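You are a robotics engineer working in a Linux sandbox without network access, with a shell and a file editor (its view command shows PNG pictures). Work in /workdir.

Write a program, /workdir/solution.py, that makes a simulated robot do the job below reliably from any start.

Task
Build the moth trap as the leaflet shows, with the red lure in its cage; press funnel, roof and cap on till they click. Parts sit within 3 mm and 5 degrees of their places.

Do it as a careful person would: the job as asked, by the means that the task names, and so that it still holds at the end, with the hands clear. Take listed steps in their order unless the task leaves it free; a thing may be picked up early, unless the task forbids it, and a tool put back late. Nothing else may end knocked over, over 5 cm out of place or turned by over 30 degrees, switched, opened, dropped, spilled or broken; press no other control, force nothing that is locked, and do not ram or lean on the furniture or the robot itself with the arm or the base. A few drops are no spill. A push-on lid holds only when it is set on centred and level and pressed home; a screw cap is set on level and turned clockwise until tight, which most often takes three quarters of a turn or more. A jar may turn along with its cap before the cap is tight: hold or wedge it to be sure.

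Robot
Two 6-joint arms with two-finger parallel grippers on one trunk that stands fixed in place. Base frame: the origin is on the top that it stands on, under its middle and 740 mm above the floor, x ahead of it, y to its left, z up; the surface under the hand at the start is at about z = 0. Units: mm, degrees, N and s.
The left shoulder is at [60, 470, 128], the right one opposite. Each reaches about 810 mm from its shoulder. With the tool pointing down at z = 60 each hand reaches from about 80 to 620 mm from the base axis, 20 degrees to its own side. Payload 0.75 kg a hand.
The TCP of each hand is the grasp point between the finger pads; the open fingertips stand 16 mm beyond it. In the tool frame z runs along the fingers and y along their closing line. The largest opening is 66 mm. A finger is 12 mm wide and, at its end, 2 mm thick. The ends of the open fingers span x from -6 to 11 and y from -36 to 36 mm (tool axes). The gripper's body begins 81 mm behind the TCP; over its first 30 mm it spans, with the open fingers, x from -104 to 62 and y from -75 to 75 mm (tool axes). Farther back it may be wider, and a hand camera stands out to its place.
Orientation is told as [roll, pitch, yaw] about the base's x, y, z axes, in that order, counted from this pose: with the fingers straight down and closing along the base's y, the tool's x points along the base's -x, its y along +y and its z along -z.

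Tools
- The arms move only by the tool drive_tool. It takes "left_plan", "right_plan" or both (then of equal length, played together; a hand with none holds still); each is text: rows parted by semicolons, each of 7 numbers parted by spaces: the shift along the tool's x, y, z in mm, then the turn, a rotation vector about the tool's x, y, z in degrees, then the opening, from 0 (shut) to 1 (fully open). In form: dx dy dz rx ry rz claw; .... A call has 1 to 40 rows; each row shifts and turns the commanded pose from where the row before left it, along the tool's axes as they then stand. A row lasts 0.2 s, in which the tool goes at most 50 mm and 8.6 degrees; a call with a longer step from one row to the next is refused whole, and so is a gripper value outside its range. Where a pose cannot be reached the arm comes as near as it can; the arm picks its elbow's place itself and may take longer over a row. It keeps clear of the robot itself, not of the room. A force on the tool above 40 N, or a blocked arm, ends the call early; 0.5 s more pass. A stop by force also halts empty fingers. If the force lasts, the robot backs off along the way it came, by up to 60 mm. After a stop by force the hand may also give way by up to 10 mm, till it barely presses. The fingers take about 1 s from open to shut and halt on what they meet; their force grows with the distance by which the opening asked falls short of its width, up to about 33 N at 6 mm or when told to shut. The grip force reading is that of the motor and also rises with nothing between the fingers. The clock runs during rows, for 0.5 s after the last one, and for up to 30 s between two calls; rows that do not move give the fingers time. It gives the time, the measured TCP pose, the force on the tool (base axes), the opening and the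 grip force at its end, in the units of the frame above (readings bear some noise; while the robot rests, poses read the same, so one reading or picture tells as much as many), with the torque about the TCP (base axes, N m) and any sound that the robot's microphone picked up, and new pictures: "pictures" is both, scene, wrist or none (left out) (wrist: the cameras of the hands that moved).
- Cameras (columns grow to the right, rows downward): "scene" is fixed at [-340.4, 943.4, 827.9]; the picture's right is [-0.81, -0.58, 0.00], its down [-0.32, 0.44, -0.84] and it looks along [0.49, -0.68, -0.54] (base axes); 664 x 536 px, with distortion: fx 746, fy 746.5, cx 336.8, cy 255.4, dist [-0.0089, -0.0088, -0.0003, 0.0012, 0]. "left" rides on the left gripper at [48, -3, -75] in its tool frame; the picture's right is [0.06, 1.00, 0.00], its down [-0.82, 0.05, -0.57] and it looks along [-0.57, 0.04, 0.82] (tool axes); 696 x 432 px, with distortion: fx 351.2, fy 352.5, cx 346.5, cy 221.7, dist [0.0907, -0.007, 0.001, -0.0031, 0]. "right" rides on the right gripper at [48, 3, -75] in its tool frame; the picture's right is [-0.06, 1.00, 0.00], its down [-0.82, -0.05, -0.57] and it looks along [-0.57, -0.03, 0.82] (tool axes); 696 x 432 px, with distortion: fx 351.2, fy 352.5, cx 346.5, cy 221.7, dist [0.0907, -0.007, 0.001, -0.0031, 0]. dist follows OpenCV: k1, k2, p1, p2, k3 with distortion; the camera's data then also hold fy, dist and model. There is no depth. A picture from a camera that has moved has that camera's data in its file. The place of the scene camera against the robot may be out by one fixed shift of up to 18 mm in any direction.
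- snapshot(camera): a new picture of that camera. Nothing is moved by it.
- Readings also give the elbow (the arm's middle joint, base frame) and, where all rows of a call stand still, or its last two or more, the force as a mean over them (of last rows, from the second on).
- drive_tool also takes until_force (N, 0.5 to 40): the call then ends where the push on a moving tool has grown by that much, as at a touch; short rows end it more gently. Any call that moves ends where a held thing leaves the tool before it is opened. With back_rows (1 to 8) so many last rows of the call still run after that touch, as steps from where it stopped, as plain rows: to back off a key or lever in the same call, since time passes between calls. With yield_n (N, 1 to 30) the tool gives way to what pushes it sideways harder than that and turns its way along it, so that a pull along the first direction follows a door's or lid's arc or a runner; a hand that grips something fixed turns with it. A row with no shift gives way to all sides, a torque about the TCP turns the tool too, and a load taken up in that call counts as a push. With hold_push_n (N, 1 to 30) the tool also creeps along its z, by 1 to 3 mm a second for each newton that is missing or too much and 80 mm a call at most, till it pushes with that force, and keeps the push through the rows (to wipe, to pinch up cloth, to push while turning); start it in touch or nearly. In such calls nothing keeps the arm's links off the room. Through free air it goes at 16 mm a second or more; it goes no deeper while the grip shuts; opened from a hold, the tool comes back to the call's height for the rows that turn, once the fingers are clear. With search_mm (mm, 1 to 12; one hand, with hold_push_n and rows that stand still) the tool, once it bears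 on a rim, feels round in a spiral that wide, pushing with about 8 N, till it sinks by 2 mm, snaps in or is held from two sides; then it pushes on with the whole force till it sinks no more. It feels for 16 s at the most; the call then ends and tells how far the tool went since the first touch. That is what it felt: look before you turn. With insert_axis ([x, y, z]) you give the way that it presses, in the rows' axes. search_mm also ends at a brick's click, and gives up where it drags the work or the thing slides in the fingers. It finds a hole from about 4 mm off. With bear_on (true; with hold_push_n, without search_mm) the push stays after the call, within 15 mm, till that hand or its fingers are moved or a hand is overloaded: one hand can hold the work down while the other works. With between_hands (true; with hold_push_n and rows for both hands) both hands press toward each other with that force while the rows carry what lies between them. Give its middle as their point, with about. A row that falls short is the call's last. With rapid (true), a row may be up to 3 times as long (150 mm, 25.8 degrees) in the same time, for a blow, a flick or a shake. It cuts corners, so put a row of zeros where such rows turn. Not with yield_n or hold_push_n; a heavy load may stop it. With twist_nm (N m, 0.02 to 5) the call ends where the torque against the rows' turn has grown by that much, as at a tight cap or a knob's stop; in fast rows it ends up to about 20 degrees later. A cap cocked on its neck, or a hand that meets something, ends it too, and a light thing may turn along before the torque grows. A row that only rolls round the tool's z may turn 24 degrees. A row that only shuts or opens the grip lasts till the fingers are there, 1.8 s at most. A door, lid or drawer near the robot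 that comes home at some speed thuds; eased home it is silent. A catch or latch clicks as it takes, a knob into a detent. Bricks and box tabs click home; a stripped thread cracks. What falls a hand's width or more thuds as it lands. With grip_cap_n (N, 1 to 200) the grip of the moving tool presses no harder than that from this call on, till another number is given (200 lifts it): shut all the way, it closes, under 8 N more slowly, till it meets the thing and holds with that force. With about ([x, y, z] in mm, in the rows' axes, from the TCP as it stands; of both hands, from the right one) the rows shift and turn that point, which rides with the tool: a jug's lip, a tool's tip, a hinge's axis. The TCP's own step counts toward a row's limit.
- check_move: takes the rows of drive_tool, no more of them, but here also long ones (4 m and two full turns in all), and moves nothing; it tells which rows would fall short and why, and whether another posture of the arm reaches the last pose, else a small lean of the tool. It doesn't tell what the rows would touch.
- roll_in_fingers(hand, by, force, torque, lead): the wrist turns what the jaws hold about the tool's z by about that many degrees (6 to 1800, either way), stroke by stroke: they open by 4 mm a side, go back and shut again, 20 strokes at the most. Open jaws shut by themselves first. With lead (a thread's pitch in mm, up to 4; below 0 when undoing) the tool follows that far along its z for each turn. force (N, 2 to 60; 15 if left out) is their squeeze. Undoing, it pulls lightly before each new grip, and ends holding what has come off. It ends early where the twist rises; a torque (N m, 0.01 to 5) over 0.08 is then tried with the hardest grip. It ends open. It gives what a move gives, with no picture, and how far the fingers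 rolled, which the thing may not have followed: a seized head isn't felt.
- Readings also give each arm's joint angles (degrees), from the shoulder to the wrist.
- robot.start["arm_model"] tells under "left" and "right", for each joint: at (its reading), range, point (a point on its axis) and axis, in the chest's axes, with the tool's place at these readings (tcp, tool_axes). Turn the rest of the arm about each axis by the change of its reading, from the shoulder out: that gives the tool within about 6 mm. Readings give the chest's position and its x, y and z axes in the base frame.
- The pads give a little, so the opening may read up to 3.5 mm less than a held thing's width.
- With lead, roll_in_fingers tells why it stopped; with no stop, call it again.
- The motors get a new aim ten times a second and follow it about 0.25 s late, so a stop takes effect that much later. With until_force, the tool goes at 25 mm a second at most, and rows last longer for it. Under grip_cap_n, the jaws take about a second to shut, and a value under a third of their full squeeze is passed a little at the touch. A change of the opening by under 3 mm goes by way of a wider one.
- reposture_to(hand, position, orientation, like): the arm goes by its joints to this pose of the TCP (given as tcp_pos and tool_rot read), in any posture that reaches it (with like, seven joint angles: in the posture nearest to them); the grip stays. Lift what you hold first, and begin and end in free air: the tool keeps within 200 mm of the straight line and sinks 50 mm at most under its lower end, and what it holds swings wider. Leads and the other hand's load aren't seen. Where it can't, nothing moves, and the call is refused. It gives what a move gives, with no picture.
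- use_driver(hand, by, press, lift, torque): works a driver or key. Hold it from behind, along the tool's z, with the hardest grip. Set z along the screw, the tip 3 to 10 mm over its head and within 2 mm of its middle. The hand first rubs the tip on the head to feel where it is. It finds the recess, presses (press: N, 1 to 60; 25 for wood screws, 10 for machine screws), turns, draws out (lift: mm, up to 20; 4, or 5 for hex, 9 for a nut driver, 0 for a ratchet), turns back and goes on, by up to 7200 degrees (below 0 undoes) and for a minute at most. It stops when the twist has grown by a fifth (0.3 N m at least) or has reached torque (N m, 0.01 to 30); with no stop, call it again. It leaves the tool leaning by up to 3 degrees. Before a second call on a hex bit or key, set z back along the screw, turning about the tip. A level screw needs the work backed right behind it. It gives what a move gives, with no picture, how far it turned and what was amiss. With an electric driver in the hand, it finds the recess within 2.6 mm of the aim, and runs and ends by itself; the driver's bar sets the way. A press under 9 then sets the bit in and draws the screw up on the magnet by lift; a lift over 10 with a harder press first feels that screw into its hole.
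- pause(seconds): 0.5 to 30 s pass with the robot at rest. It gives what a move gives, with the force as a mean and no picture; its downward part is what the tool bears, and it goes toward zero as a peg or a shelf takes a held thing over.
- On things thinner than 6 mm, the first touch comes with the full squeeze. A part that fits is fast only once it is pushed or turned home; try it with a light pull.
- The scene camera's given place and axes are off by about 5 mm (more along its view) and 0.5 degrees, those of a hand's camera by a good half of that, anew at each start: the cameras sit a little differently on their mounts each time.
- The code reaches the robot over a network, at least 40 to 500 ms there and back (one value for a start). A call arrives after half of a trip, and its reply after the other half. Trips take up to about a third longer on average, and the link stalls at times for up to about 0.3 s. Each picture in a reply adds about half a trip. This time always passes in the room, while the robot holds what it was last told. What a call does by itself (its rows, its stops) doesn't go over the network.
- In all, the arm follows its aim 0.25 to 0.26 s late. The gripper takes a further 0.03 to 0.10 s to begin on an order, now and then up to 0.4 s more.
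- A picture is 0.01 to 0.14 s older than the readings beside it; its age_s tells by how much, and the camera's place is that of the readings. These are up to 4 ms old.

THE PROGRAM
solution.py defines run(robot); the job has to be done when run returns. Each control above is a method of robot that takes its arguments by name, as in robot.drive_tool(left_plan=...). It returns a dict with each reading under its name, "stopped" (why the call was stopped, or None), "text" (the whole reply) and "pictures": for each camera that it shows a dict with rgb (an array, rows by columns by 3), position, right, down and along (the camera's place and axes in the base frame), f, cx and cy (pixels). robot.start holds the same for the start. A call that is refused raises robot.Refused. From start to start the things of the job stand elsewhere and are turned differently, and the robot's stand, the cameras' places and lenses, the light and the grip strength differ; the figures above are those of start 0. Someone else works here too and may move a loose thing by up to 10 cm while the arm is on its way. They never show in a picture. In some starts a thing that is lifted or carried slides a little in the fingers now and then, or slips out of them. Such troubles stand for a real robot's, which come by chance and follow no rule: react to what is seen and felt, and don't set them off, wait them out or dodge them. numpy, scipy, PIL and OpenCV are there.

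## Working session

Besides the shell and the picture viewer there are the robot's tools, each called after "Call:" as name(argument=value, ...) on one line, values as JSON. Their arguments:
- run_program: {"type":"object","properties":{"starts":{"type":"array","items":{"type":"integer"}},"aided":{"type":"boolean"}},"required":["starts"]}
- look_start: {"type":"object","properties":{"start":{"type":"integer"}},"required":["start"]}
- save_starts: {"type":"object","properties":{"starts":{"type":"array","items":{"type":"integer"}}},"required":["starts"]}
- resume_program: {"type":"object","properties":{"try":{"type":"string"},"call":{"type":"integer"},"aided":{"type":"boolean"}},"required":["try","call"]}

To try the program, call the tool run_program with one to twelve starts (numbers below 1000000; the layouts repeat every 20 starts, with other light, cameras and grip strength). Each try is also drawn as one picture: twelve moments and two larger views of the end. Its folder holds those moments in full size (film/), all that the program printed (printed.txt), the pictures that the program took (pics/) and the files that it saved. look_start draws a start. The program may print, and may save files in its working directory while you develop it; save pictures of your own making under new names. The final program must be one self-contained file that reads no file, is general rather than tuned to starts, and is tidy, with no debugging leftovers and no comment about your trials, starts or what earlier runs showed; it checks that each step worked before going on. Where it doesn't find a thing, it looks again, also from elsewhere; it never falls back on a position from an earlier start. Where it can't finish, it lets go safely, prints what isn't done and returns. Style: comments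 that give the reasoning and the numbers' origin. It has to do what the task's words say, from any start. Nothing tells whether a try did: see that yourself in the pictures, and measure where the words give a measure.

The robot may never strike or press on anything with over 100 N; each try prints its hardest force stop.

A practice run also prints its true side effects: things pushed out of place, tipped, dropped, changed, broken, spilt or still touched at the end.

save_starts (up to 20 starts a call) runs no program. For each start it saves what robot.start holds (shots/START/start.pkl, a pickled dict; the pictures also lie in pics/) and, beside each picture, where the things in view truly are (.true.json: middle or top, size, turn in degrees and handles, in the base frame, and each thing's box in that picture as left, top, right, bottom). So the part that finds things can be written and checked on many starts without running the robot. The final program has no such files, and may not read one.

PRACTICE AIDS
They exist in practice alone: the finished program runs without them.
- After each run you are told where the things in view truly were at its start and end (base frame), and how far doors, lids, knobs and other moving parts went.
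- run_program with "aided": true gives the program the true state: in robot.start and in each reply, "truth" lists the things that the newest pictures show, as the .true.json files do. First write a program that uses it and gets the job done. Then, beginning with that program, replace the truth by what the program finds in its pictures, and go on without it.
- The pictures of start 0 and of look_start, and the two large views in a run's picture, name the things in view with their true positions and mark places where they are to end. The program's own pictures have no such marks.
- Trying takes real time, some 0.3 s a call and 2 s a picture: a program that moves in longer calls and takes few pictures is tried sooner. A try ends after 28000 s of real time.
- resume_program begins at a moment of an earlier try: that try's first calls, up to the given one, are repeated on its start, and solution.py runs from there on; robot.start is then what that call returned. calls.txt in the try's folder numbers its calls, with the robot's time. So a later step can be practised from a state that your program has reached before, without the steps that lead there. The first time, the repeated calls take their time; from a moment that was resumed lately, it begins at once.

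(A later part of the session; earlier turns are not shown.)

```bash
cd /workdir; grep -H " pop" runs/*/log.txt | grep '!' | cut -c1-150; grep -B3 -A3 "pop" runs/037_start63/moves.txt | cut -c1-170;  grep -B3 -A3 "pop" runs/037_start64/moves.txt | cut -c1-170; grep -n -i "pop" runs/037_start64/calls.txt | head -3 | cut -c1-400
```

```text
runs/020_start3/log.txt:! c230 t442 None snap, pop left [105.6, 147.7, 227.7] 39.9
runs/025_start44/log.txt:! c300 t750 stopped in row 14 (left hand): the force on the tool passed its limit at 53 N (the readings are from after the st
runs/037_start63/log.txt:! c362 t692 None pop right [115.2, 141.1, 261.7] 40.1
runs/037_start64/log.txt:! c449 t1132 None pop left [157.6, 58.0, 250.8] 39.9
c359 t689 r 2 [ 2.  -2.6 13.2] at [107.1 138.6 262.1] [  9.3 -56.7  72.5] F [-1.5 -1.2  6. ] g 40.1 32.5  
c360 t690 r 2 [ 1.6 -0.4  3.1] at [109.8 137.9 262.8] [  7.2 -56.6  74.1] F [-2.3 -3.2  2.8] g 40.1 33.0  
c361 t691 r 2 [-0.9  0.   1.2] at [109.  137.8 262.6] [  8.8 -56.1  72.6] F [-1.6 -0.1  3. ] g 40.1 32.3  
c362 t692 r 3 [  0.2   6.5 -23.9] at [115.2 141.1 261.7] [ 10.3 -56.7  70.3] F [-1.3 -3.5 13.8] g 40.1 32.6 pop 
c363 t694 r 3 [ 0.1  1.9 -5. ] at [115.3 142.3 261.6] [ 10.3 -56.6  70.3] F [-1.2 -7.8 15.6] g 40.1 31.6  
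c364 t694 r 2 [ 0.2 -3.4 29.6] at [116.  142.5 260.9] [ 10.  -56.6  70.4] F [ 0.  -3.2  0.9] g 39.9 32.7  
c365 t696 r 3 [-7.8 -5.  -4. ] at [115.8 140.  261.2] [ 11.6 -57.4  69.1] F [0.5 6.5 8.5] g 39.9 32.1  
c446 t1128 l 2 [ 1.1  1.9 -0.3] at [156.8  62.4 251.4] [  2.7 -20.7 -77.6] F [ 0.  -0.1  0.5] g 39.9 30.8  
c447 t1129 l 2 [-0.8 -2.   0.9] at [156.9  60.2 252. ] [  2.6 -21.4 -77.6] F [ 0.2 -3.1  0.9] g 39.9 31.0  
c448 t1130 l 2 [-0.4  1.9 -0.9] at [156.6  61.7 251.7] [  2.6 -21.  -77.6] F [ 0.7 -0.3  0.1] g 39.9 31.1  
c449 t1132 l 3 [  1.4  -6.3 -23. ] at [157.6  58.  250.8] [  2.5 -21.  -77.5] F [-1.3  4.8 16.9] g 39.9 31.1 pop 
c450 t1133 l 2 [-0.5  3.2 22.5] at [157.3  58.  251.2] [  2.4 -21.  -77.1] F [ 0.1 -0.6  0.8] g 39.9 31.0  
c451 t1135 l 2 [  0.4  -0.1 -14.9] at [157.1  57.5 251. ] [  2.5 -21.7 -78. ] F [-0.6  1.3 12.6] g 39.9 31.3  
c454 t1139 l 2 [ 1.5  1.3 14.8] at [157.1  58.3 251.1] [  2.9 -21.6 -78.3] F [-0.1 -1.9  2.5] g 39.9 31.3  
```

```bash
cd /workdir; grep -B6 -A6 "snap, pop" runs/020_start3/log.txt | cut -c1-170; grep -B4 -A4 "snap, pop" runs/020_start3/moves.txt | cut -c1-170; ls runs/020_start3; tail -5 runs/020_start3/log.txt; cat runs/020_start3/result* 2>/dev/null | head
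```

```text
   aim 1 0.28 -1.6
   dip 4.5 5.5 [-0.5 -0.7] 0.4 
   press 0 [-0.1  0.7  1.1 -0.3 -0.  -0. ] [0.3, -4.2, 1.3] 
   press 5 [ 0.1  0.7  0.5 -0.1 -0.  -0. ] [-0.5, 1.1, 3.0] 
   press 10 [ 0.1 -0.1  0.1  0.2  0.   0.4] [-0.7, 2.9, 7.0] 
   press 15 [-0.1  1.5  0.2  0.  -0.1  0.1] [0.8, -5.4, 11.7] 
! c230 t442 None snap, pop left [105.6, 147.7, 227.7] 39.9
   press 20 [-0.1  0.4 -0.9  0.1  0.2  0.2] [0.0, 1.6, 15.3] snap, pop
  #76 c235 t448 left roof:s(1,-2,0) cap:s(1,-2,-1)
  #77 c236 t448 right roof:s(1,-1,0) cap:s(1,-1,-0)
   seated ['seen', 'seen'] [ 0.2  0.1 -0.5  0.1 -0.2  0.1]
The trap is built.
  leaflet [599.3 350.5   0. ] -89.33333333333333
  end: 78 pictures, 669 s real, 64 s cpu
c226 t438 l 3 [0.3 2.6 0.9] at [105.6 148.  229.6] [ -1.2 -16.4 -80.6] F [ 0.3 -4.2  1.3] g 39.9 32.6  
c227 t439 l 2 [-0.1 -3.2 -5.3] at [105.8 148.  229. ] [ -1.2 -16.2 -80.6] F [-0.5  1.1  3. ] g 39.9 32.5  
c228 t440 l 2 [ 0.2  0.6 -3.8] at [105.8 147.3 228.6] [ -1.2 -15.9 -80.2] F [-0.7  2.9  7. ] g 39.9 32.7  
c229 t441 l 2 [-0.9  6.2 -3. ] at [105.6 148.8 228.7] [ -1.1 -16.1 -80.5] F [ 0.8 -5.4 11.7] g 39.9 32.8  
c230 t442 l 2 [ 0.7 -4.4 -4.7] at [105.6 147.7 227.7] [ -1.4 -16.  -80.3] F [ 0.   1.6 15.3] g 39.9 32.8 snap, pop 
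c231 t443 l 2 [-0.4 -0.6 15.4] at [105.4 147.5 227.8] [ -1.4 -16.  -80.3] F [-0.4 -1.4  1.3] g 39.9 32.1  
c232 t444 l 3 [0. 0. 0.] at [105.4 147.4 227.9] [ -1.4 -16.  -80.3] F [ 0.3 -1.3 -0.3] g 53.7 0.1  
c233 t446 l 7 [-0.6 -2.8 59.2] at [105.1 148.3 288.4] [ -1.2 -15.9 -80.9] F [-0.6  1.8 -2.8] g 53.7 0.0  
c234 t448 l 3 [0. 0. 0.] at [105.3 146.9 289.1] [ -1.2 -15.9 -80.9] F [-0.3 -0.9  0.1] g 65.9 0.0  
calls.txt
film
film.png
log.txt
moves.txt
pics
printed.txt
solution.py
w
  #77 c236 t448 right roof:s(1,-1,0) cap:s(1,-1,-0)
   seated ['seen', 'seen'] [ 0.2  0.1 -0.5  0.1 -0.2  0.1]
The trap is built.
  leaflet [599.3 350.5   0. ] -89.33333333333333
  end: 78 pictures, 669 s real, 64 s cpu
```

```bash
cd /workdir; sed -n '228,234p' runs/020_start3/calls.txt | cut -c1-200; cat > solution.py <<'EOF'
import numpy as np, cv2
def R(r):
    f=lambda v: cv2.Rodrigues(np.radians(np.array(v,float)))[0]
    return f([0,0,r[2]])@f([0,r[1],0])@f([r[0],0,0])@np.diag([-1,1,-1.])
def run(robot):
    r=robot.start
    def go(d,n=3,claw=0):
        nonlocal r
        v=R(r['left_tool_rot']).T@np.array(d,float)/n
        r=robot.drive_tool(left_plan='; '.join([' '.join(map(str,[*v,0,0,0,claw]))]*n))
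        print(d,r['left_tcp_pos'],r['left_ft_force'],r['left_finger_gap'],r.get('heard'),r['stopped'])
    print(r.get('heard'),r['text'][:600])
    go([0,0,16]);go([0,0,15]);go([0,0,20])
    robot.snapshot(camera='scene')
EOF
```

```text
228 439.6 s drive_tool
229 440.6 s drive_tool
230 441.6 s drive_tool
231 442.7 s drive_tool
232 444.1 s drive_tool
233 446.1 s drive_tool
234 447.6 s drive_tool
```

Call:
resume_program(try="020_start3", call=230, aided=true)

```text
start 3: the program ran to its end; ended at 442 s after 4 calls; force stops 0; side effects: trap cap is still touched; picture: runs/038_start3/film.png
truly, at the start (base frame, mm): trap pot middle [103.0, 143.0, 53.0], turned -11.0 degrees; lure cage middle [377.0, 104.0, 27.0], turned 26.0 degrees; moth lure middle [351.0, -56.0, 11.0], turned -100.0 degrees; trap funnel middle [323.0, 359.0, 44.0], turned -77.0 degrees; trap roof middle [393.0, -280.0, 20.0], turned 132.0 degrees; trap cap middle [278.0, 2.0, 13.0], turned -3.0 degrees; trap leaflet middle [598.0, 362.0, 133.0], turned -92.0 degrees
truly, at the end (base frame, mm): trap pot middle [103.0, 145.0, 53.0], turned -11.0 degrees; lure cage middle [103.0, 144.0, 237.0], turned 0.0 degrees; moth lure middle [104.0, 143.0, 226.0], turned -129.0 degrees; trap funnel middle [103.0, 146.0, 176.0], turned -115.0 degrees; trap roof middle [103.0, 145.0, 231.0], turned 155.0 degrees; trap cap middle [103.0, 145.0, 255.0], turned -26.0 degrees
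snap, pop time_s: 438.6
left_tcp_pos: [105.7, 147.7, 227.1]
left_tool_rot: [-1.4, -15.8, -80.1]
left_ft_force: [-0.2, 2.2, 13.4]
left_moment: [-0.13, 0.17, 0.01]
left_finger_gap: 39.7
left_finger_force: 32.8
left_joint angles: [81.3, -16.6, 0.0, 109.1, 1.1, 71.7, 0.7]
left_elbow: [56.9, 498.2, 433.2]
right_tcp_pos: [170.3, 24.9, 352.3]
right_tool_rot: [2.6, -41.9, 117.9]
right_ft_force: [-0.4, -0.4, 0.9]
right_moment: [-0.08, -0.02, 0.02]
right_finger_gap: 65.6
right_finger_force: 0.1
right_joint angles: [64.6, 15.9, 0.0, 54.5, 34.4, 84.8, -49.9]
right_elbow: [119.9, -345.1, 399.2]
left joints allow a t
[0, 0, 16] [105.1, 149.9, 229.0] [0.0, 1.7, -3.2] 39.7 None None
[0, 0, 15] [105.0, 150.6, 242.4] [0.3, 2.1, -2.9] 39.7 None None
[0, 0, 20] [104.8, 150.8, 263.0] [-0.5, 2.3, -3.3] 39.7 None None
```

```bash
cd /workdir; python - <<'EOF'
import glob,re
out={}
for f in sorted(glob.glob('runs/0[23]*/log.txt')):
    step=None
    for l in open(f):
        if l.startswith('STEP'): step=l.split()[1]
        m=re.match(r'   press (\d+) (\[.*?\]) (\[.*?\]) (snap.*)',l)
        if m: out.setdefault(step,[]).append((eval(m[3])[2],int(m[1]),f[5:-8],m[2],m[3],m[4]))
import numpy as np
for k,v in out.items():
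    print(k,len(v),np.percentile([x[0] for x in v],[0,25,50,75,90,100]),np.bincount([x[1]//5 for x in v]))
    for x in sorted(v)[-7:]: print('   ',x)
EOF
grep -B8 -A6 "passed its limit" runs/025_start44/log.txt | cut -c1-330
```

```text
funnel 60 [-0.3    1.9    3.3    6.625  8.5   12.7  ] [33 27]
    (8.5, 5, '022_start19', '[ 0.1  0.4  0.2 -0.   0.   0. ]', '[-0.6, 0.8, 8.5]', 'snap')
    (8.5, 5, '023_start29', '[-1.   1.1 -0.2 -0.1 -0.1  0.1]', '[-0.6, -4.2, 8.5]', 'snap')
    (9.1, 5, '023_start23', '[-0.4 -0.1  0.1 -0.  -0.2 -0.1]', '[-0.1, 1.8, 9.1]', 'snap')
    (10.0, 5, '026_start44', '[-0.3 -0.1  0.2 -0.   0.   0. ]', '[-1.1, -0.1, 10.0]', 'snap')
    (10.2, 5, '020_start8', '[ 1.3 -0.3  2.9 -0.4 -0.2 -0. ]', '[1.0, 0.1, 10.2]', 'snap')
    (10.4, 5, '023_start44', '[ 0.2 -0.1  0.6 -0.1 -0.1  0.1]', '[-0.8, 0.9, 10.4]', 'snap')
    (12.7, 5, '037_start64', '[-0.  -0.7  0.5 -0.2  0.1 -0.1]', '[0.3, -0.5, 12.7]', 'snap')
roof 59 [-2.4   3.25  4.5   7.1   8.92 11.3 ] [10 32 17]
    (8.9, 5, '022_start16', '[-0.3 -0.2  0.4  0.2 -0.1 -0.2]', '[1.2, 1.9, 8.9]', 'snap')
    (9.0, 10, '034_start335', '[-0.2 -0.2 -0.2 -0.  -0.1  0.1]', '[1.3, 4.7, 9.0]', 'snap')
    (9.2, 10, '027_start56', '[-0.2 -0.1  0.1 -0.  -0.  -0.3]', '[1.4, 2.0, 9.2]', 'snap')
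    (9.2, 10, '034_start368', '[-0.1 -0.8  0.1 -0.2  0.1  0.1]', '[0.0, 3.8, 9.2]', 'snap')
    (9.7, 10, '023_start20', '[-0.1  0.5  0.3  0.2 -0.1  0. ]', '[-0.6, -1.2, 9.7]', 'snap')
    (9.8, 10, '026_start44', '[-0.1 -0.6  0.3 -0.1  0.3 -0.1]', '[0.2, 1.1, 9.8]', 'snap')
    (11.3, 10, '027_start58', '[-0.2 -1.2 -0.9 -0.   0.1  0.1]', '[1.9, 3.0, 11.3]', 'snap')
cap 47 [ 8.6  11.2  12.8  14.05 15.62 17.2 ] [ 0  1 14 27  5]
    (14.9, 20, '022_start19', '[ 0.4 -0.4 -0.8  0.1 -0.1 -0.3]', '[-2.3, 4.0, 14.9]', 'snap')
    (15.3, 20, '020_start3', '[-0.1  0.4 -0.9  0.1  0.2  0.2]', '[0.0, 1.6, 15.3]', 'snap, pop')
    (16.1, 15, '034_start368', '[-0.3 -0.3 -0.1 -0.1  0.   0.1]', '[-0.2, 0.0, 16.1]', 'snap')
    (16.3, 15, '034_start375', '[ 0.4  0.1 -0.5  0.2 -0.1 -0.1]', '[0.8, -0.5, 16.3]', 'snap')
    (16.9, 15, '027_start57', '[-0.3 -0.   0.   0.1 -0.1  0.2]', '[-0.3, 1.4, 16.9]', 'snap')
    (17.0, 15, '034_start331', '[ 0.3  0.2 -0.3 -0.  -0.1 -0.1]', '[-0.4, -1.4, 17.0]', 'snap')
    (17.2, 15, '023_start20', '[ 0.2 -0.2  0.2 -0.1 -0.   0.2]', '[-0.7, 0.1, 17.2]', 'snap')
  #100 c283 t674 right lure:s(0,1,-0)
  #101 c285 t680 right cap:s(-0,1,-0) lure:s(0,1,-0)
  #102 c287 t684 right lure:s(0,1,-0)
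  #103 c291 t708 right cap:s(-0,1,-0) lure:s(0,1,-0)
  #104 c295 t734 right
  #105 c297 t740 right
Trouble: the pot is nowhere to be seen.
  #106 c298 t740 left funnel:g(-30,-199,-111) cage:g(-3,4,-0)
! c300 t750 stopped in row 14 (left hand): the force on the tool passed its limit at 53 N (the readings are from after the stop) pop left [256.4, 286.6, 228.7] 33.3
Trouble: the left arm was stopped (stopped in row 14 (left hand): the force on the tool passed its limit at 53 N (the readings are from after the stop); the commanded pose is now the measured one).
  #107 c301 t750 left funnel:g(-94,-159,-3) cap:g(-0,1,-0) cage:g(-3,3,0)
! c302 t753 stopped in row 5 (left hand): the force on the tool passed its limit at 52 N (the readings are from after the stop) None left [267.1, 278.2, 231.2] 33.3
Trouble: the left arm was stopped (stopped in row 5 (left hand): the force on the tool passed its limit at 52 N (the readings are from after the stop); the commanded pose is now the measured one).
  #108 c303 t753 left cap:g(-0,1,-0) cage:g(-2,1,1) lure:g(0,1,-0)
! c304 t756 stopped in row 5 (left hand): the force on the tool passed its limit at 51 N (the readings are from after the stop) None left [276.1, 270.7, 231.9] 32.7
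Trouble: the left arm was stopped (stopped in row 5 (left hand): the force on the tool passed its limit at 51 N (the readings are from after the stop); the commanded pose is now the measured one).
Not fitted: cage, lure, cap
  leaflet [556.9 342.8   0. ] -86.33333333333333
  end: 109 pictures, 1144 s real, 111 s cpu
```

```bash
cd /workdir; cat > dev/xp_head.py <<'EOF'
import numpy as np, cv2
def R(r):
    f=lambda v: cv2.Rodrigues(np.radians(np.array(v,float)))[0]
    return f([0,0,r[2]])@f([0,r[1],0])@f([r[0],0,0])@np.diag([-1,1,-1.])
def run(robot):
    r=robot.start
    def go(d,n=3,claw=0,side='left',**k):
        nonlocal r
        v=R(r[side+'_tool_rot']).T@np.array(d,float)/n
        r=robot.drive_tool(**{side+'_plan':'; '.join([' '.join(map(str,[*v,0,0,0,claw]))]*n)},**k)
        print(d,r[side+'_tcp_pos'],r[side+'_ft_force'],r[side+'_finger_gap'],r.get('heard') or '',r['stopped'] or '')
EOF
cat dev/xp_head.py - > solution.py <<'EOF'
    for i in range(4): go([0,0,-3.5])
    go([0,0,14])
    for i in range(7): go([0,0,4])
    for i in range(12): go([0,0,-4])
EOF
```

```text
(no output)
```

Call:
resume_program(try="020_start3", call=230, aided=true)

```text
start 3: the program ran to its end; ended at 468 s after 24 calls; force stops 0; side effects: trap roof is still touched; trap cap is still touched; picture: runs/039_start3/film.png
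truly, at the start (base frame, mm): trap pot middle [103.0, 143.0, 53.0], turned -11.0 degrees; lure cage middle [377.0, 104.0, 27.0], turned 26.0 degrees; moth lure middle [351.0, -56.0, 11.0], turned -100.0 degrees; trap funnel middle [323.0, 359.0, 44.0], turned -77.0 degrees; trap roof middle [393.0, -280.0, 20.0], turned 132.0 degrees; trap cap middle [278.0, 2.0, 13.0], turned -3.0 degrees; trap leaflet middle [598.0, 362.0, 133.0], turned -92.0 degrees
truly, at the end (base frame, mm): trap pot middle [104.0, 139.0, 53.0], turned -12.0 degrees; trap funnel middle [104.0, 137.0, 141.0], turned -115.0 degrees; trap roof middle [104.0, 136.0, 196.0], turned 155.0 degrees; trap cap middle [104.0, 136.0, 220.0], turned -27.0 degrees
[0, 0, -3.5] [105.7, 147.4, 227.1] [0.0, 3.4, 18.3] 39.7  
[0, 0, -3.5] [106.1, 145.9, 227.2] [0.8, 3.6, 24.3] 39.7  
[0, 0, -3.5] [106.7, 144.3, 227.0] [-0.7, 4.4, 30.4] 39.9  
[0, 0, -3.5] [106.9, 143.5, 226.3] [0.3, 4.8, 30.7] 39.9  
[0, 0, 14] [106.4, 145.9, 225.6] [0.9, -0.8, 11.5] 39.9  
[0, 0, 4] [106.3, 146.2, 225.7] [-0.6, -0.9, 6.9] 39.9  
[0, 0, 4] [105.8, 147.9, 225.4] [-0.2, 0.6, 2.0] 39.9  
[0, 0, 4] [105.7, 149.5, 225.9] [-0.9, 1.9, -3.1] 39.9  
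[0, 0, 4] [105.3, 150.5, 227.8] [-0.7, 2.3, -3.5] 39.9  
[0, 0, 4] [105.4, 150.3, 231.0] [0.1, 2.3, -4.6] 39.9  
[0, 0, 4] [105.3, 150.3, 235.2] [-0.7, 1.3, -4.0] 39.9  
[0, 0, 4] [105.1, 150.7, 237.8] [-0.9, 2.1, -2.8] 39.9  
[0, 0, -4] [105.4, 149.5, 238.3] [-0.7, 0.2, -1.5] 39.9  
[0, 0, -4] [105.8, 148.3, 236.8] [0.5, -0.7, 1.1] 39.9  
[0, 0, -4] [105.5, 148.5, 232.5] [0.6, -0.5, 0.1] 39.9  
[0, 0, -4] [106.0, 148.4, 228.5] [-0.9, -0.3, 0.4] 39.9  
[0, 0, -4] [105.9, 147.9, 225.7] [0.1, -0.3, 2.5] 39.9  
[0, 0, -4] [106.0, 147.2, 225.6] [0.5, 0.0, 10.7] 39.9  
[0, 0, -4] [106.0, 146.8, 225.4] [0.1, 1.6, 14.2] 39.7  
[0, 0, -4] [106.2, 145.1, 225.5] [-0.7, 3.0, 20.3] 39.7  
[0, 0, -4] [106.5, 144.2, 225.5] [0.3, 3.8, 25.6] 39.8  
[0, 0, -4] [106.7, 143.6, 225.2] [0.0, 3.1, 30.0] 39.8  
[0, 0, -4] [106.8, 143.5, 222.6] [-0.1, 4.2, 30.2] 39.8  
[0, 0, -4] [106.7, 141.7, 222.3] [-0.2, 4.2, 36.6] 39.8
```

```bash
cd /workdir; grep -H "rearrange \(funnel\|roof\)" runs/*/log.txt | cut -c1-140 | head; grep -H "snap" runs/034*/log.txt | grep '!' | awk 'NR%3==0' | cut -c1-120; cat dev/xp_head.py - > solution.py <<'EOF'
    go([0,0,16]);go([0,0,15]);go([0,0,20])
    r=robot.snapshot(camera='scene');print([(t['name'],t['centre']) for t in r['truth']])
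    r=robot.drive_tool(left_plan='0 0 0 0 0 0 0')
    go([0,0,-20]);go([0,0,-10])
    for i in range(14): go([0,0,-3])
EOF
```

```text
runs/034_start334/log.txt:   rearrange roof inf 7.0 [ 180. -120.   -0.] [0. 0. 1.]
runs/034_start312/log.txt:  ! c216 t464 None snap left [366.0, 393.0, 230.9] 40.4
runs/034_start318/log.txt:  ! c212 t438 None snap left [287.5, 25.0, 234.1] 40.1
runs/034_start329/log.txt:  ! c228 t517 None snap left [165.1, 23.5, 229.2] 40.0
runs/034_start331/log.txt:  ! c196 t401 None snap right [210.4, 45.3, 224.0] 39.7
runs/034_start334/log.txt:  ! c326 t678 None snap right [179.6, -118.5, 230.4] 40.8
runs/034_start335/log.txt:  ! c223 t410 None snap left [186.6, 47.8, 227.1] 40.3
runs/034_start336/log.txt:  ! c223 t439 None snap right [177.8, -54.7, 230.9] 40.1
runs/034_start338/log.txt:  ! c177 t396 None snap left [283.1, 23.8, 230.9] 40.3
runs/034_start368/log.txt:  ! c222 t464 None snap right [145.8, 51.4, 247.1] 40.5
runs/034_start375/log.txt:  ! c198 t354 None snap left [187.0, 47.6, 228.0] 40.0
runs/034_start376/log.txt:  ! c213 t492 None snap right [181.4, -59.0, 229.8] 40.0
runs/034_start377/log.txt:  ! c191 t396 None snap right [159.0, 57.3, 226.5] 40.4
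```

Call:
resume_program(try="034_start338", call=177, aided=true)

```text
start 338: the program ran to its end; ended at 419 s after 21 calls; force stops 0; side effects: trap cap is still touched; picture: runs/040_start338/film.png
truly, at the start (base frame, mm): trap pot middle [286.0, 30.0, 53.0], turned 7.0 degrees; lure cage middle [96.0, 273.0, 27.0], turned -82.0 degrees; moth lure middle [126.0, 348.0, 11.0], turned 72.0 degrees; trap funnel middle [308.0, 298.0, 44.0], turned -150.0 degrees; trap roof middle [260.0, -232.0, 20.0], turned -40.0 degrees; trap cap middle [227.0, 158.0, 13.0], turned 31.0 degrees; trap leaflet middle [553.0, 322.0, 133.0], turned -91.0 degrees
truly, at the end (base frame, mm): trap pot middle [288.0, 25.0, 53.0], turned 6.0 degrees; trap funnel middle [288.0, 23.0, 141.0], turned -167.0 degrees; trap roof middle [289.0, 22.0, 196.0], turned 13.0 degrees; trap cap middle [289.0, 22.0, 220.0], turned 43.0 degrees; trap leaflet middle [553.0, 322.0, 133.0], turned -91.0 degrees
[0, 0, 16] [283.5, 25.8, 233.7] [0.5, 2.0, -0.4] 40.4  
[0, 0, 15] [282.7, 26.7, 243.4] [-1.9, 2.3, -2.6] 40.4  
[0, 0, 20] [283.2, 26.9, 262.2] [-1.4, 2.0, -1.6] 40.4  
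[('trap pot', [286.0, 28.0, 53.0]), ('lure cage', [285.0, 29.0, 202.0]), ('trap funnel', [286.0, 28.0, 141.0]), ('trap roof', [286.0, 28.0, 195.0]), ('trap cap', [283.0, 29.0, 251.0]), ('trap leaflet', [553.0, 322.0, 133.0])]
[0, 0, -20] [283.4, 24.3, 251.6] [0.3, -0.6, 0.8] 40.4  
[0, 0, -10] [283.2, 23.2, 242.5] [1.2, -0.1, 1.6] 40.4  
[0, 0, -3] [284.1, 23.6, 238.9] [0.3, -1.2, 3.1] 40.4  
[0, 0, -3] [284.4, 24.2, 236.0] [1.7, 0.2, 0.4] 40.4  
[0, 0, -3] [284.3, 24.4, 233.4] [0.4, -0.1, 4.0] 40.4  
[0, 0, -3] [284.7, 23.6, 232.7] [0.9, 0.2, 4.8] 40.4  
[0, 0, -3] [284.9, 22.3, 232.6] [0.8, 0.1, 8.9] 40.4  
[0, 0, -3] [284.9, 22.1, 232.6] [1.4, -0.2, 12.2] 40.3  
[0, 0, -3] [285.0, 21.8, 232.6] [0.5, 0.7, 12.5] 40.3  
[0, 0, -3] [285.0, 21.8, 231.8] [0.1, 1.5, 13.6] 40.4 snap 
[0, 0, -3] [285.3, 21.1, 231.7] [0.3, 1.3, 15.1] 40.4  
[0, 0, -3] [285.3, 20.9, 231.6] [-0.1, 1.5, 18.0] 40.4  
[0, 0, -3] [285.4, 20.2, 231.2] [0.0, 2.9, 18.4] 40.4 pop 
[0, 0, -3] [285.5, 19.5, 231.4] [-0.6, 2.7, 19.2] 40.3  
[0, 0, -3] [285.9, 19.0, 230.8] [-0.4, 2.4, 21.5] 40.1  
[0, 0, -3] [285.9, 18.5, 230.6] [-0.2, 1.8, 24.7] 40.1
```

```bash
cd /workdir; cat dev/xp_head.py - > solution.py <<'EOF'
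    print('start',r.get('heard'),r['left_tcp_pos'],r['left_ft_force'])
    xy=np.array(r['left_tcp_pos'][:2])+[0,1]
    for i in range(22):
        e=xy-r['left_tcp_pos'][:2]
        go(np.round([*np.clip(1.2*e,-2,2)+[0,0.8*(r['left_ft_force'][2]<30)],-2*(r['left_ft_force'][2]<30)],1))
        if 'pop' in (r.get('heard') or ''): break
    robot.snapshot(camera='scene')
EOF
```

```text
(no output)
```

Call:
resume_program(try="034_start338", call=177, aided=true)

```text
start 338: the program ran to its end; ended at 414 s after 17 calls; force stops 0; side effects: trap cap is still touched; picture: runs/041_start338/film.png
truly, at the start (base frame, mm): trap pot middle [286.0, 30.0, 53.0], turned 7.0 degrees; lure cage middle [96.0, 273.0, 27.0], turned -82.0 degrees; moth lure middle [126.0, 348.0, 11.0], turned 72.0 degrees; trap funnel middle [308.0, 298.0, 44.0], turned -150.0 degrees; trap roof middle [260.0, -232.0, 20.0], turned -40.0 degrees; trap cap middle [227.0, 158.0, 13.0], turned 31.0 degrees; trap leaflet middle [553.0, 322.0, 133.0], turned -91.0 degrees
truly, at the end (base frame, mm): trap pot middle [287.0, 28.0, 52.0], turned 5.0 degrees; trap funnel middle [287.0, 28.0, 140.0], turned -167.0 degrees; trap roof middle [287.0, 28.0, 195.0], turned 13.0 degrees; trap cap middle [287.0, 28.0, 220.0], turned 41.0 degrees; trap leaflet middle [553.0, 322.0, 133.0], turned -91.0 degrees
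start None [283.6, 23.9, 232.3] [0.0, 1.1, 10.1]
[ 0.  2. -2.] [284.0, 24.3, 231.4] [0.2, 0.0, 11.6] 40.4 snap 
[-0.5  1.5 -2. ] [284.0, 24.4, 231.4] [1.2, -1.4, 13.1] 40.4  
[-0.5  1.4 -2. ] [283.6, 24.8, 231.3] [1.8, -3.7, 13.5] 40.4  
[ 0.   0.9 -2. ] [283.2, 25.4, 231.3] [2.0, -5.1, 14.8] 40.4  
[ 0.5  0.2 -2. ] [283.1, 25.4, 231.1] [1.7, -3.5, 15.0] 40.4  
[ 0.6  0.2 -2. ] [283.0, 25.1, 230.5] [0.4, -2.4, 16.1] 40.4  
[ 0.7  0.6 -2. ] [282.9, 25.1, 230.3] [0.2, -3.2, 18.8] 40.3  
[ 0.8  0.6 -2. ] [283.0, 24.9, 230.2] [-0.4, -1.3, 20.2] 40.3  
[ 0.7  0.8 -2. ] [282.9, 25.0, 230.1] [-0.6, -1.7, 21.5] 40.3  
[ 0.8  0.7 -2. ] [283.1, 24.9, 230.1] [-0.7, -1.0, 21.2] 40.3  
[ 0.6  0.8 -2. ] [283.0, 24.9, 229.8] [-1.2, -3.5, 22.0] 40.3  
[ 0.7  0.8 -2. ] [282.7, 25.1, 228.2] [-1.0, -3.8, 23.7] 40.3  
[ 1.1  0.6 -2. ] [282.7, 25.2, 228.1] [-0.9, -3.6, 25.0] 40.3  
[ 1.1  0.4 -2. ] [282.8, 25.0, 228.0] [-1.3, -1.5, 25.0] 40.3  
[ 1.   0.7 -2. ] [282.9, 24.8, 227.8] [-1.5, -2.8, 27.4] 40.3  
[ 0.8  0.9 -2. ] [282.9, 24.7, 227.3] [-2.0, -3.3, 28.2] 40.3 pop
```

```bash
cd /workdir; cat dev/xp_head.py - > solution.py <<'EOF'
    print('start',r.get('heard'),r['left_tcp_pos'],r['left_ft_force'])
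    xy=np.array(r['left_tcp_pos'][:2])+[0,1]
    go([0,0,16]);go([0,0,25]);go([0,0,20]);go([0,0,-25]);go([0,0,-8])
    for i in range(24):
        e=xy-r['left_tcp_pos'][:2]
        go(np.round([*np.clip(1.0*e,-2,2)+[0,0.8*(4<r['left_ft_force'][2]<22)],-2.5*(r['left_ft_force'][2]<22)],1))
        if r.get('heard') or r['left_ft_force'][2]>22: break
    go([0,-3,r['left_ft_force'][2]+15])
    robot.snapshot(camera='scene')
EOF
```

```text
(no output)
```

Call:
resume_program(try="020_start3", call=230, aided=true)

```text
start 3: the program ran to its end; ended at 462 s after 20 calls; force stops 0; side effects: trap cap is still touched; picture: runs/042_start3/film.png
truly, at the start (base frame, mm): trap pot middle [103.0, 143.0, 53.0], turned -11.0 degrees; lure cage middle [377.0, 104.0, 27.0], turned 26.0 degrees; moth lure middle [351.0, -56.0, 11.0], turned -100.0 degrees; trap funnel middle [323.0, 359.0, 44.0], turned -77.0 degrees; trap roof middle [393.0, -280.0, 20.0], turned 132.0 degrees; trap cap middle [278.0, 2.0, 13.0], turned -3.0 degrees; trap leaflet middle [598.0, 362.0, 133.0], turned -92.0 degrees
truly, at the end (base frame, mm): trap pot middle [102.0, 148.0, 53.0], turned -11.0 degrees; trap funnel middle [102.0, 147.0, 158.0], turned -116.0 degrees; trap roof middle [102.0, 146.0, 212.0], turned 154.0 degrees; trap cap middle [102.0, 145.0, 237.0], turned -27.0 degrees
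start snap, pop [105.7, 147.7, 227.1] [-0.2, 2.2, 13.4]
[0, 0, 16] [105.2, 149.9, 229.1] [0.1, 1.6, -3.2] 39.7  
[0, 0, 25] [104.7, 150.7, 252.9] [0.2, 2.3, -2.9] 39.7  
[0, 0, 20] [104.6, 150.5, 272.7] [-0.5, 2.3, -3.3] 39.7  
[0, 0, -25] [104.8, 147.8, 252.0] [0.6, -1.5, 0.5] 39.7  
[0, 0, -8] [104.9, 148.1, 243.4] [0.4, -1.2, 0.3] 39.7  
[ 0.8  0.6 -2.5] [105.1, 148.1, 240.1] [0.7, -2.3, 0.6] 39.7  
[ 0.6  0.6 -2.5] [106.2, 148.7, 237.0] [-0.8, -1.8, 0.2] 39.7  
[-0.5  0.  -2.5] [106.3, 148.5, 235.1] [-0.5, -0.9, 0.4] 39.7  
[-0.6  0.2 -2.5] [106.4, 148.8, 232.4] [-0.2, -1.9, 0.1] 39.7  
[-0.7 -0.1 -2.5] [105.9, 148.5, 230.4] [1.3, -1.7, 0.2] 39.7  
[-0.2  0.2 -2.5] [105.5, 148.5, 228.7] [1.1, -3.2, 0.9] 39.7  
[ 0.2  0.2 -2.5] [105.2, 148.1, 227.9] [0.6, -1.6, 6.0] 39.7  
[ 0.5  1.4 -2.5] [105.5, 149.3, 227.7] [-0.4, -0.8, 8.6] 39.7  
[ 0.2  0.2 -2.5] [105.9, 149.4, 227.5] [0.7, 0.5, 11.7] 39.9  
[-0.2  0.1 -2.5] [106.2, 150.1, 227.2] [-0.9, 0.4, 10.4] 39.9  
[-0.5 -0.6 -2.5] [106.6, 149.0, 227.1] [-0.5, 3.7, 17.6] 39.9  
[-0.9  0.5 -2.5] [106.6, 147.9, 227.4] [0.1, 3.1, 20.0] 39.9  
[-0.9  1.6 -2.5] [106.3, 148.8, 226.8] [0.3, 1.7, 22.9] 39.9  
[0, -3, 37.9] [104.0, 150.8, 244.0] [-0.3, 2.8, -3.8] 39.9
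```

```bash
cd /workdir; grep "snap" runs/034_start338/moves.txt | cut -c1-150; cat dev/xp_head.py - > solution.py <<'EOF'
    print('start',r.get('heard'),r['left_tcp_pos'],r['left_ft_force'])
    xy=np.array(r['left_tcp_pos'][:2])
    def press(top):
        for i in range(20):
            e=xy-r['left_tcp_pos'][:2]
            go(np.round([*np.clip(1.0*e,-2,2)+[0,0.8*(4<r['left_ft_force'][2])],-2.5],1))
            if r.get('heard') or r['left_ft_force'][2]>top: break
    press(12);press(34)
    go([0,-0.3*r['left_ft_force'][2],r['left_ft_force'][2]+15])
    t=robot.snapshot(camera='scene');print([(t['name'],t['centre']) for t in t['truth'] if 'pot' in t['name'] or 'funnel' in t['name']])
    press(15)
EOF
```

```text
c44 t110 l 3 [-3.   2.8  6. ] at [258.4 -25.5 164.1] [  5.2 -20.3 -65.1] F [ 1.  -4.   3.3] g 11.0 31.2 snap 
c83 t189 r 2 [  0.7  -0.4 -13.4] at [283.9  26.3 217.4] [  3.6 -21.2  69.9] F [-0.9 -1.8  1.6] g 40.5 31.0 snap 
c177 t396 l 2 [-0.6  1.3 -7.8] at [283.1  23.8 230.9] [  5.7 -39.2 -69.5] F [-0.4  0.7  9.6] g 40.3 30.8 snap 
```

Call:
resume_program(try="034_start338", call=44, aided=true)

```text
start 338: the program ran to its end; ended at 156 s after 35 calls; force stops 0; side effects: trap funnel is still touched; picture: runs/043_start338/film.png
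truly, at the start (base frame, mm): trap pot middle [286.0, 30.0, 53.0], turned 7.0 degrees; lure cage middle [96.0, 273.0, 27.0], turned -82.0 degrees; moth lure middle [126.0, 348.0, 11.0], turned 72.0 degrees; trap funnel middle [308.0, 298.0, 44.0], turned -150.0 degrees; trap roof middle [260.0, -232.0, 20.0], turned -40.0 degrees; trap cap middle [227.0, 158.0, 13.0], turned 31.0 degrees; trap leaflet middle [553.0, 322.0, 133.0], turned -91.0 degrees
truly, at the end (base frame, mm): trap pot middle [292.0, 33.0, 55.0], turned 9.0 degrees; lure cage middle [96.0, 273.0, 27.0], turned -82.0 degrees; moth lure middle [126.0, 348.0, 11.0], turned 72.0 degrees; trap funnel middle [290.0, 30.0, 143.0], turned -164.0 degrees; trap roof middle [260.0, -232.0, 20.0], turned -40.0 degrees; trap cap middle [227.0, 158.0, 13.0], turned 31.0 degrees; trap leaflet middle [553.0, 322.0, 133.0], turned -91.0 degrees
start snap [258.3, -25.4, 164.0] [1.0, -3.5, 4.0]
[ 0.   0.  -2.5] [258.4, -25.2, 164.0] [1.5, -3.1, 3.9] 11.0  
[-0.1 -0.2 -2.5] [258.4, -25.7, 164.0] [1.1, -3.2, 7.4] 11.0  
[-0.1  1.1 -2.5] [258.3, -26.0, 164.0] [0.1, -2.3, 9.1] 11.0  
[ 0.   1.4 -2.5] [258.3, -25.1, 164.1] [1.2, -4.9, 10.2] 11.0  
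[ 0.   0.5 -2.5] [258.4, -24.8, 164.1] [1.3, -4.6, 10.8] 11.0  
[-0.1  0.2 -2.5] [258.3, -24.8, 164.1] [0.8, -3.6, 11.4] 11.0  
[ 0.   0.2 -2.5] [258.2, -24.8, 164.1] [1.4, -2.8, 12.2] 11.0  
[ 0.1  0.2 -2.5] [258.1, -24.8, 164.0] [1.1, -4.0, 13.8] 11.0  
[ 0.2  0.2 -2.5] [258.0, -24.9, 164.0] [1.1, -3.0, 14.3] 11.0  
[ 0.3  0.3 -2.5] [257.9, -25.0, 164.0] [-0.3, -2.7, 16.1] 11.0  
[ 0.4  0.4 -2.5] [257.9, -25.3, 163.9] [0.4, -2.3, 17.2] 11.0  
[ 0.4  0.7 -2.5] [257.6, -25.9, 163.8] [0.3, -2.3, 18.8] 11.0  
[ 0.7  1.3 -2.5] [257.5, -26.1, 163.6] [0.6, -3.1, 21.2] 11.0  
[ 0.8  1.5 -2.5] [257.3, -25.6, 162.3] [-0.4, -3.7, 21.6] 11.0  
[ 1.   1.  -2.5] [257.5, -25.4, 160.8] [-1.7, -2.1, 21.8] 11.0  
[ 0.8  0.8 -2.5] [257.4, -24.9, 157.9] [-0.2, -6.2, 21.0] 11.0  
[ 0.9  0.3 -2.5] [257.3, -24.6, 157.0] [0.2, -3.9, 22.9] 11.0  
[ 1.   0.  -2.5] [257.3, -24.6, 156.5] [-1.1, -3.0, 22.2] 11.0  
[ 1.   0.  -2.5] [257.5, -25.0, 155.4] [-2.1, -2.2, 22.5] 11.0  
[ 0.8  0.4 -2.5] [257.6, -25.3, 153.7] [-2.3, -2.6, 23.8] 11.0  
[ 0.7  0.7 -2.5] [257.7, -26.4, 153.5] [-2.2, -2.3, 29.6] 11.0  
[ 0.6  1.8 -2.5] [257.8, -26.0, 153.4] [-2.4, -3.5, 30.9] 11.0  
[ 0.5  1.4 -2.5] [257.8, -25.9, 153.4] [-2.2, -3.9, 32.0] 11.0  
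[ 0.5  1.3 -2.5] [257.7, -25.6, 153.5] [-2.2, -5.1, 33.7] 11.0  
[ 0.6  1.  -2.5] [257.7, -25.2, 153.4] [-1.1, -5.3, 34.3] 11.0  
[0, -10.29, 49.3] [266.7, -18.5, 153.7] [-1.5, 4.5, -0.7] 11.0  
[('trap pot', [293.0, 38.0, 53.0]), ('trap funnel', [294.0, 37.0, 141.0])]
[-2.  -2.  -2.5] [267.5, -18.6, 153.6] [-0.5, 4.3, 2.4] 11.0  
[-2.  -2.  -2.5] [267.1, -20.1, 153.7] [-0.6, 4.3, 4.2] 11.0  
[-2.  -1.2 -2.5] [266.7, -21.9, 153.5] [-1.8, 3.8, 6.6] 11.0  
[-2.  -1.2 -2.5] [266.4, -23.7, 153.6] [-0.3, 1.8, 6.8] 11.0  
[-2.  -0.9 -2.5] [265.7, -25.3, 153.6] [-0.1, 2.2, 9.0] 11.0  
[-2.   0.7 -2.5] [264.8, -27.1, 153.5] [1.6, -1.5, 13.8] 11.1  
[-2.   2.5 -2.5] [263.8, -25.8, 153.4] [2.1, -1.9, 13.7] 11.1  
[-2.   1.2 -2.5] [263.0, -25.5, 153.3] [3.6, -2.6, 15.3] 11.1
```

```bash
cd /workdir; cat dev/xp_head.py - > solution.py <<'EOF'
    xy=np.array(r['left_tcp_pos'][:2])+[0,1]
    def T():
        t=robot.snapshot(camera='scene');print('   ',[(t['name'].split()[1],t['centre']) for t in t['truth'] if 'leaf' not in t['name']])
    def press(top):
        for i in range(20):
            e=xy-r['left_tcp_pos'][:2]
            go(np.round([*np.clip(1.0*e,-2,2)+[0,0.8*(4<r['left_ft_force'][2])],-2.5],1))
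            if r.get('heard') or r['left_ft_force'][2]>top: break
    press(16)
    go([0,-3,20]);go([0,0,20]);T();go([0,0,-15]);press(7);T()
    for d in ([0,3,0],)*4+([0,-3,0],)*8+([0,3,0],)*4: go(d)
    T();go([0,-3,20]);go([0,0,20]);T()
EOF
```

```text
(no output)
```

Call:
resume_program(try="034_start338", call=177, aided=true)

```text
start 338: the program ran to its end; ended at 431 s after 31 calls; force stops 0; side effects: trap cap is still touched; picture: runs/044_start338/film.png
truly, at the start (base frame, mm): trap pot middle [286.0, 30.0, 53.0], turned 7.0 degrees; lure cage middle [96.0, 273.0, 27.0], turned -82.0 degrees; moth lure middle [126.0, 348.0, 11.0], turned 72.0 degrees; trap funnel middle [308.0, 298.0, 44.0], turned -150.0 degrees; trap roof middle [260.0, -232.0, 20.0], turned -40.0 degrees; trap cap middle [227.0, 158.0, 13.0], turned 31.0 degrees; trap leaflet middle [553.0, 322.0, 133.0], turned -91.0 degrees
truly, at the end (base frame, mm): trap pot middle [282.0, 32.0, 80.0], turned 3.0 degrees; trap funnel middle [283.0, 31.0, 168.0], turned -169.0 degrees; trap roof middle [284.0, 30.0, 223.0], turned 11.0 degrees; trap cap middle [284.0, 30.0, 247.0], turned 41.0 degrees; trap leaflet middle [553.0, 322.0, 133.0], turned -91.0 degrees
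[ 0.   1.8 -2.5] [284.0, 24.1, 231.5] [0.3, 0.0, 10.4] 40.4 snap 
[0, -3, 20] [283.5, 26.3, 231.3] [-1.3, 3.7, -2.7] 40.3  
[0, 0, 20] [282.4, 26.4, 246.9] [-2.2, 3.1, -4.9] 40.3  
    [('pot', [281.0, 30.0, 68.0]), ('funnel', [282.0, 29.0, 156.0]), ('roof', [283.0, 29.0, 211.0]), ('cap', [283.0, 29.0, 236.0])]
[0, 0, -15] [283.3, 23.5, 241.6] [0.1, -0.4, -1.3] 40.3  
[ 0.3  1.4 -2.5] [282.7, 23.8, 237.5] [0.5, -2.0, -0.7] 40.3  
[ 0.9  1.1 -2.5] [282.9, 23.8, 235.5] [0.8, -0.2, -0.7] 40.3  
[ 0.7  1.1 -2.5] [283.5, 24.3, 231.4] [1.1, -2.1, 3.3] 40.3  
[ 0.1  0.6 -2.5] [283.7, 23.8, 231.4] [-0.1, -2.3, 4.6] 40.3  
[-0.1  1.9 -2.5] [283.0, 24.4, 231.1] [0.5, -3.2, 8.0] 40.4  
    [('pot', [284.0, 27.0, 53.0]), ('funnel', [284.0, 27.0, 141.0]), ('roof', [284.0, 27.0, 195.0]), ('cap', [284.0, 27.0, 220.0])]
[0, 3, 0] [282.8, 25.8, 231.3] [1.7, -4.8, 6.2] 40.4  
[0, 3, 0] [282.6, 27.9, 231.7] [1.6, -4.8, 6.1] 40.3  
[0, 3, 0] [282.5, 31.1, 232.4] [1.4, -6.1, 7.2] 40.3  
[0, 3, 0] [282.2, 33.8, 232.5] [2.1, -5.5, 7.0] 40.3  
[0, -3, 0] [282.3, 34.0, 232.6] [-0.1, -1.1, 5.1] 40.3  
[0, -3, 0] [282.2, 33.9, 232.6] [-1.0, 2.3, 4.8] 40.3  
[0, -3, 0] [282.6, 30.7, 232.0] [-0.9, 1.1, 4.3] 40.3  
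[0, -3, 0] [282.8, 28.9, 231.3] [-0.7, 2.5, 3.0] 40.3  
[0, -3, 0] [283.0, 26.8, 231.1] [-2.4, 3.6, 3.0] 40.4  
[0, -3, 0] [284.2, 24.8, 231.8] [-2.1, 4.2, 3.3] 40.4  
[0, -3, 0] [285.1, 22.0, 232.4] [-1.9, 4.6, 4.0] 40.3  
[0, -3, 0] [285.5, 19.5, 232.6] [-1.3, 4.7, 4.1] 40.3  
[0, 3, 0] [285.5, 19.4, 232.6] [0.4, -0.4, 6.1] 40.3  
[0, 3, 0] [285.4, 20.4, 232.0] [1.6, -2.2, 6.8] 40.3  
[0, 3, 0] [285.0, 22.4, 231.5] [0.8, -1.7, 6.7] 40.3  
[0, 3, 0] [284.1, 24.9, 231.0] [0.9, -3.0, 5.3] 40.3  
    [('pot', [286.0, 28.0, 53.0]), ('funnel', [286.0, 28.0, 141.0]), ('roof', [286.0, 28.0, 195.0]), ('cap', [286.0, 28.0, 220.0])]
[0, -3, 20] [283.5, 27.9, 240.3] [-2.0, 2.3, -3.7] 40.3  
[0, 0, 20] [284.1, 27.8, 258.4] [-1.0, 2.7, -4.4] 40.3  
    [('pot', [282.0, 32.0, 80.0]), ('funnel', [283.0, 31.0, 168.0]), ('roof', [284.0, 30.0, 223.0]), ('cap', [284.0, 30.0, 247.0])]
```

```bash
cd /workdir; cat > dev/xp_pop.py <<'EOF'
    import builtins
    xy=np.array(r['left_tcp_pos'][:2])+OFF
    for i in range(40):
        e=xy-r['left_tcp_pos'][:2]
        go(np.round([*np.clip(1.0*e,-2,2)+[0,0.5],-1.5],1))
        if 'pop' in (r.get('heard') or '') or r['left_ft_force'][2]>32: break
    print(r['left_moment'],r['left_tool_rot'])
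    t=robot.snapshot(camera='scene');print('   ',[(t['name'].split()[1],t['centre']) for t in t['truth'] if 'leaf' not in t['name']])
    go([0,-0.3*r['left_ft_force'][2],r['left_ft_force'][2]+25])
EOF
(cat dev/xp_head.py dev/xp_pop.py; echo "OFF=[0,-1]") > solution.py
```

```text
(no output)
```

Call:
resume_program(try="034_start338", call=177, aided=true)

```text
start 338: the program ran to its end; ended at 432 s after 30 calls; force stops 0; side effects: trap cap is still touched; picture: runs/045_start338/film.png
truly, at the start (base frame, mm): trap pot middle [286.0, 30.0, 53.0], turned 7.0 degrees; lure cage middle [96.0, 273.0, 27.0], turned -82.0 degrees; moth lure middle [126.0, 348.0, 11.0], turned 72.0 degrees; trap funnel middle [308.0, 298.0, 44.0], turned -150.0 degrees; trap roof middle [260.0, -232.0, 20.0], turned -40.0 degrees; trap cap middle [227.0, 158.0, 13.0], turned 31.0 degrees; trap leaflet middle [553.0, 322.0, 133.0], turned -91.0 degrees
truly, at the end (base frame, mm): trap pot middle [287.0, 27.0, 53.0], turned 4.0 degrees; trap funnel middle [288.0, 27.0, 141.0], turned -168.0 degrees; trap roof middle [288.0, 27.0, 195.0], turned 12.0 degrees; trap cap middle [288.0, 27.0, 225.0], turned 39.0 degrees; trap leaflet middle [553.0, 322.0, 133.0], turned -91.0 degrees
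[ 0.  -0.5 -1.5] [284.0, 23.5, 232.4] [0.4, 2.3, 11.3] 40.4  
[-0.4 -0.1 -1.5] [283.9, 23.8, 231.5] [-0.8, 2.5, 12.2] 40.4 snap 
[-0.3 -0.4 -1.5] [283.8, 23.7, 231.4] [-0.1, 2.4, 11.9] 40.4  
[-0.2 -0.3 -1.5] [284.0, 23.3, 231.4] [-2.0, 3.0, 13.0] 40.4  
[-0.4  0.1 -1.5] [284.4, 22.9, 231.3] [-1.4, 3.7, 14.5] 40.4  
[-0.8  0.5 -1.5] [284.6, 22.2, 231.3] [-0.8, 2.3, 15.4] 40.4  
[-1.   1.2 -1.5] [284.2, 22.4, 231.1] [0.9, 1.0, 17.5] 40.3  
[-0.6  1.  -1.5] [283.8, 22.8, 230.7] [1.4, -2.0, 17.0] 40.3  
[-0.2  0.6 -1.5] [283.6, 22.9, 230.6] [1.4, -1.6, 19.9] 40.3  
[ 0.   0.5 -1.5] [283.5, 23.0, 230.6] [2.3, -2.0, 19.1] 40.3  
[ 0.1  0.4 -1.5] [283.4, 22.9, 230.5] [1.7, -2.5, 19.8] 40.3  
[ 0.2  0.5 -1.5] [283.3, 22.8, 230.4] [1.8, -2.3, 21.6] 40.3  
[ 0.3  0.6 -1.5] [283.4, 22.7, 230.4] [2.1, -2.4, 22.0] 40.3  
[ 0.2  0.7 -1.5] [283.3, 22.8, 230.3] [1.3, -3.3, 23.1] 40.3  
[ 0.3  0.6 -1.5] [283.1, 23.1, 228.9] [2.5, -4.0, 21.9] 40.4  
[ 0.5  0.3 -1.5] [282.8, 22.9, 228.5] [1.6, -3.2, 23.6] 40.3  
[ 0.8  0.5 -1.5] [282.8, 22.8, 228.4] [0.2, -3.4, 24.5] 40.3  
[ 0.8  0.6 -1.5] [282.8, 22.7, 228.3] [1.1, -1.9, 25.6] 40.3  
[ 0.8  0.7 -1.5] [282.7, 22.9, 228.2] [0.6, -3.2, 25.7] 40.0  
[ 0.9  0.5 -1.5] [282.9, 22.6, 228.0] [-0.1, -2.1, 27.5] 40.0  
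[ 0.7  0.8 -1.5] [283.0, 22.7, 227.8] [0.1, -2.0, 27.7] 40.0  
[ 0.6  0.7 -1.5] [282.9, 22.8, 227.4] [-1.2, -3.7, 29.3] 40.0  
[ 0.7  0.6 -1.5] [282.9, 23.1, 227.0] [-0.4, -4.8, 28.6] 40.0  
[ 0.7  0.3 -1.5] [283.0, 23.0, 226.8] [-1.2, -2.9, 28.4] 40.3  
[ 0.6  0.4 -1.5] [283.0, 23.1, 226.5] [-0.3, -3.5, 28.9] 40.3  
[ 0.6  0.3 -1.5] [282.7, 23.0, 224.7] [-0.3, -4.8, 30.0] 40.3  
[ 0.9  0.4 -1.5] [282.8, 23.0, 224.5] [-0.4, -4.3, 31.4] 40.3  
[ 0.8  0.4 -1.5] [283.0, 22.8, 224.4] [-2.7, -3.3, 33.4] 40.3  
[0.08, 0.12, 0.08] [5.7, -44.0, -70.3]
    [('pot', [287.0, 26.0, 52.0]), ('funnel', [287.0, 26.0, 141.0]), ('roof', [288.0, 26.0, 195.0]), ('cap', [288.0, 26.0, 220.0])]
[0, -10.02, 58.4] [287.1, 23.8, 229.7] [-1.7, 3.3, -1.6] 40.3 pop, pop
```

```bash
cd /workdir; (cat dev/xp_head.py dev/xp_pop.py; cat <<'EOF'
    def T():
        t=robot.snapshot(camera='scene');print('   ',[(t['name'].split()[1],t['centre']) for t in t['truth'] if 'leaf' not in t['name']])
    T();xy=np.array(r['left_tcp_pos'][:2])
    go([0,0,-4])
    for i in range(14):
        e=xy-r['left_tcp_pos'][:2]
        go(np.round([*np.clip(1.0*e,-2,2)+[0,0.7],-2.5],1))
        if r['left_ft_force'][2]>18: break
    go([0,-3,12]);go([0,-2,12]);go([0,0,20]);T()
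OFF=[0,-1]
EOF
) | sed 's/^        print(d,/        if r["time_s"]>428 or r.get("heard"): print(d,/' > solution.py
```

```text
(no output)
```

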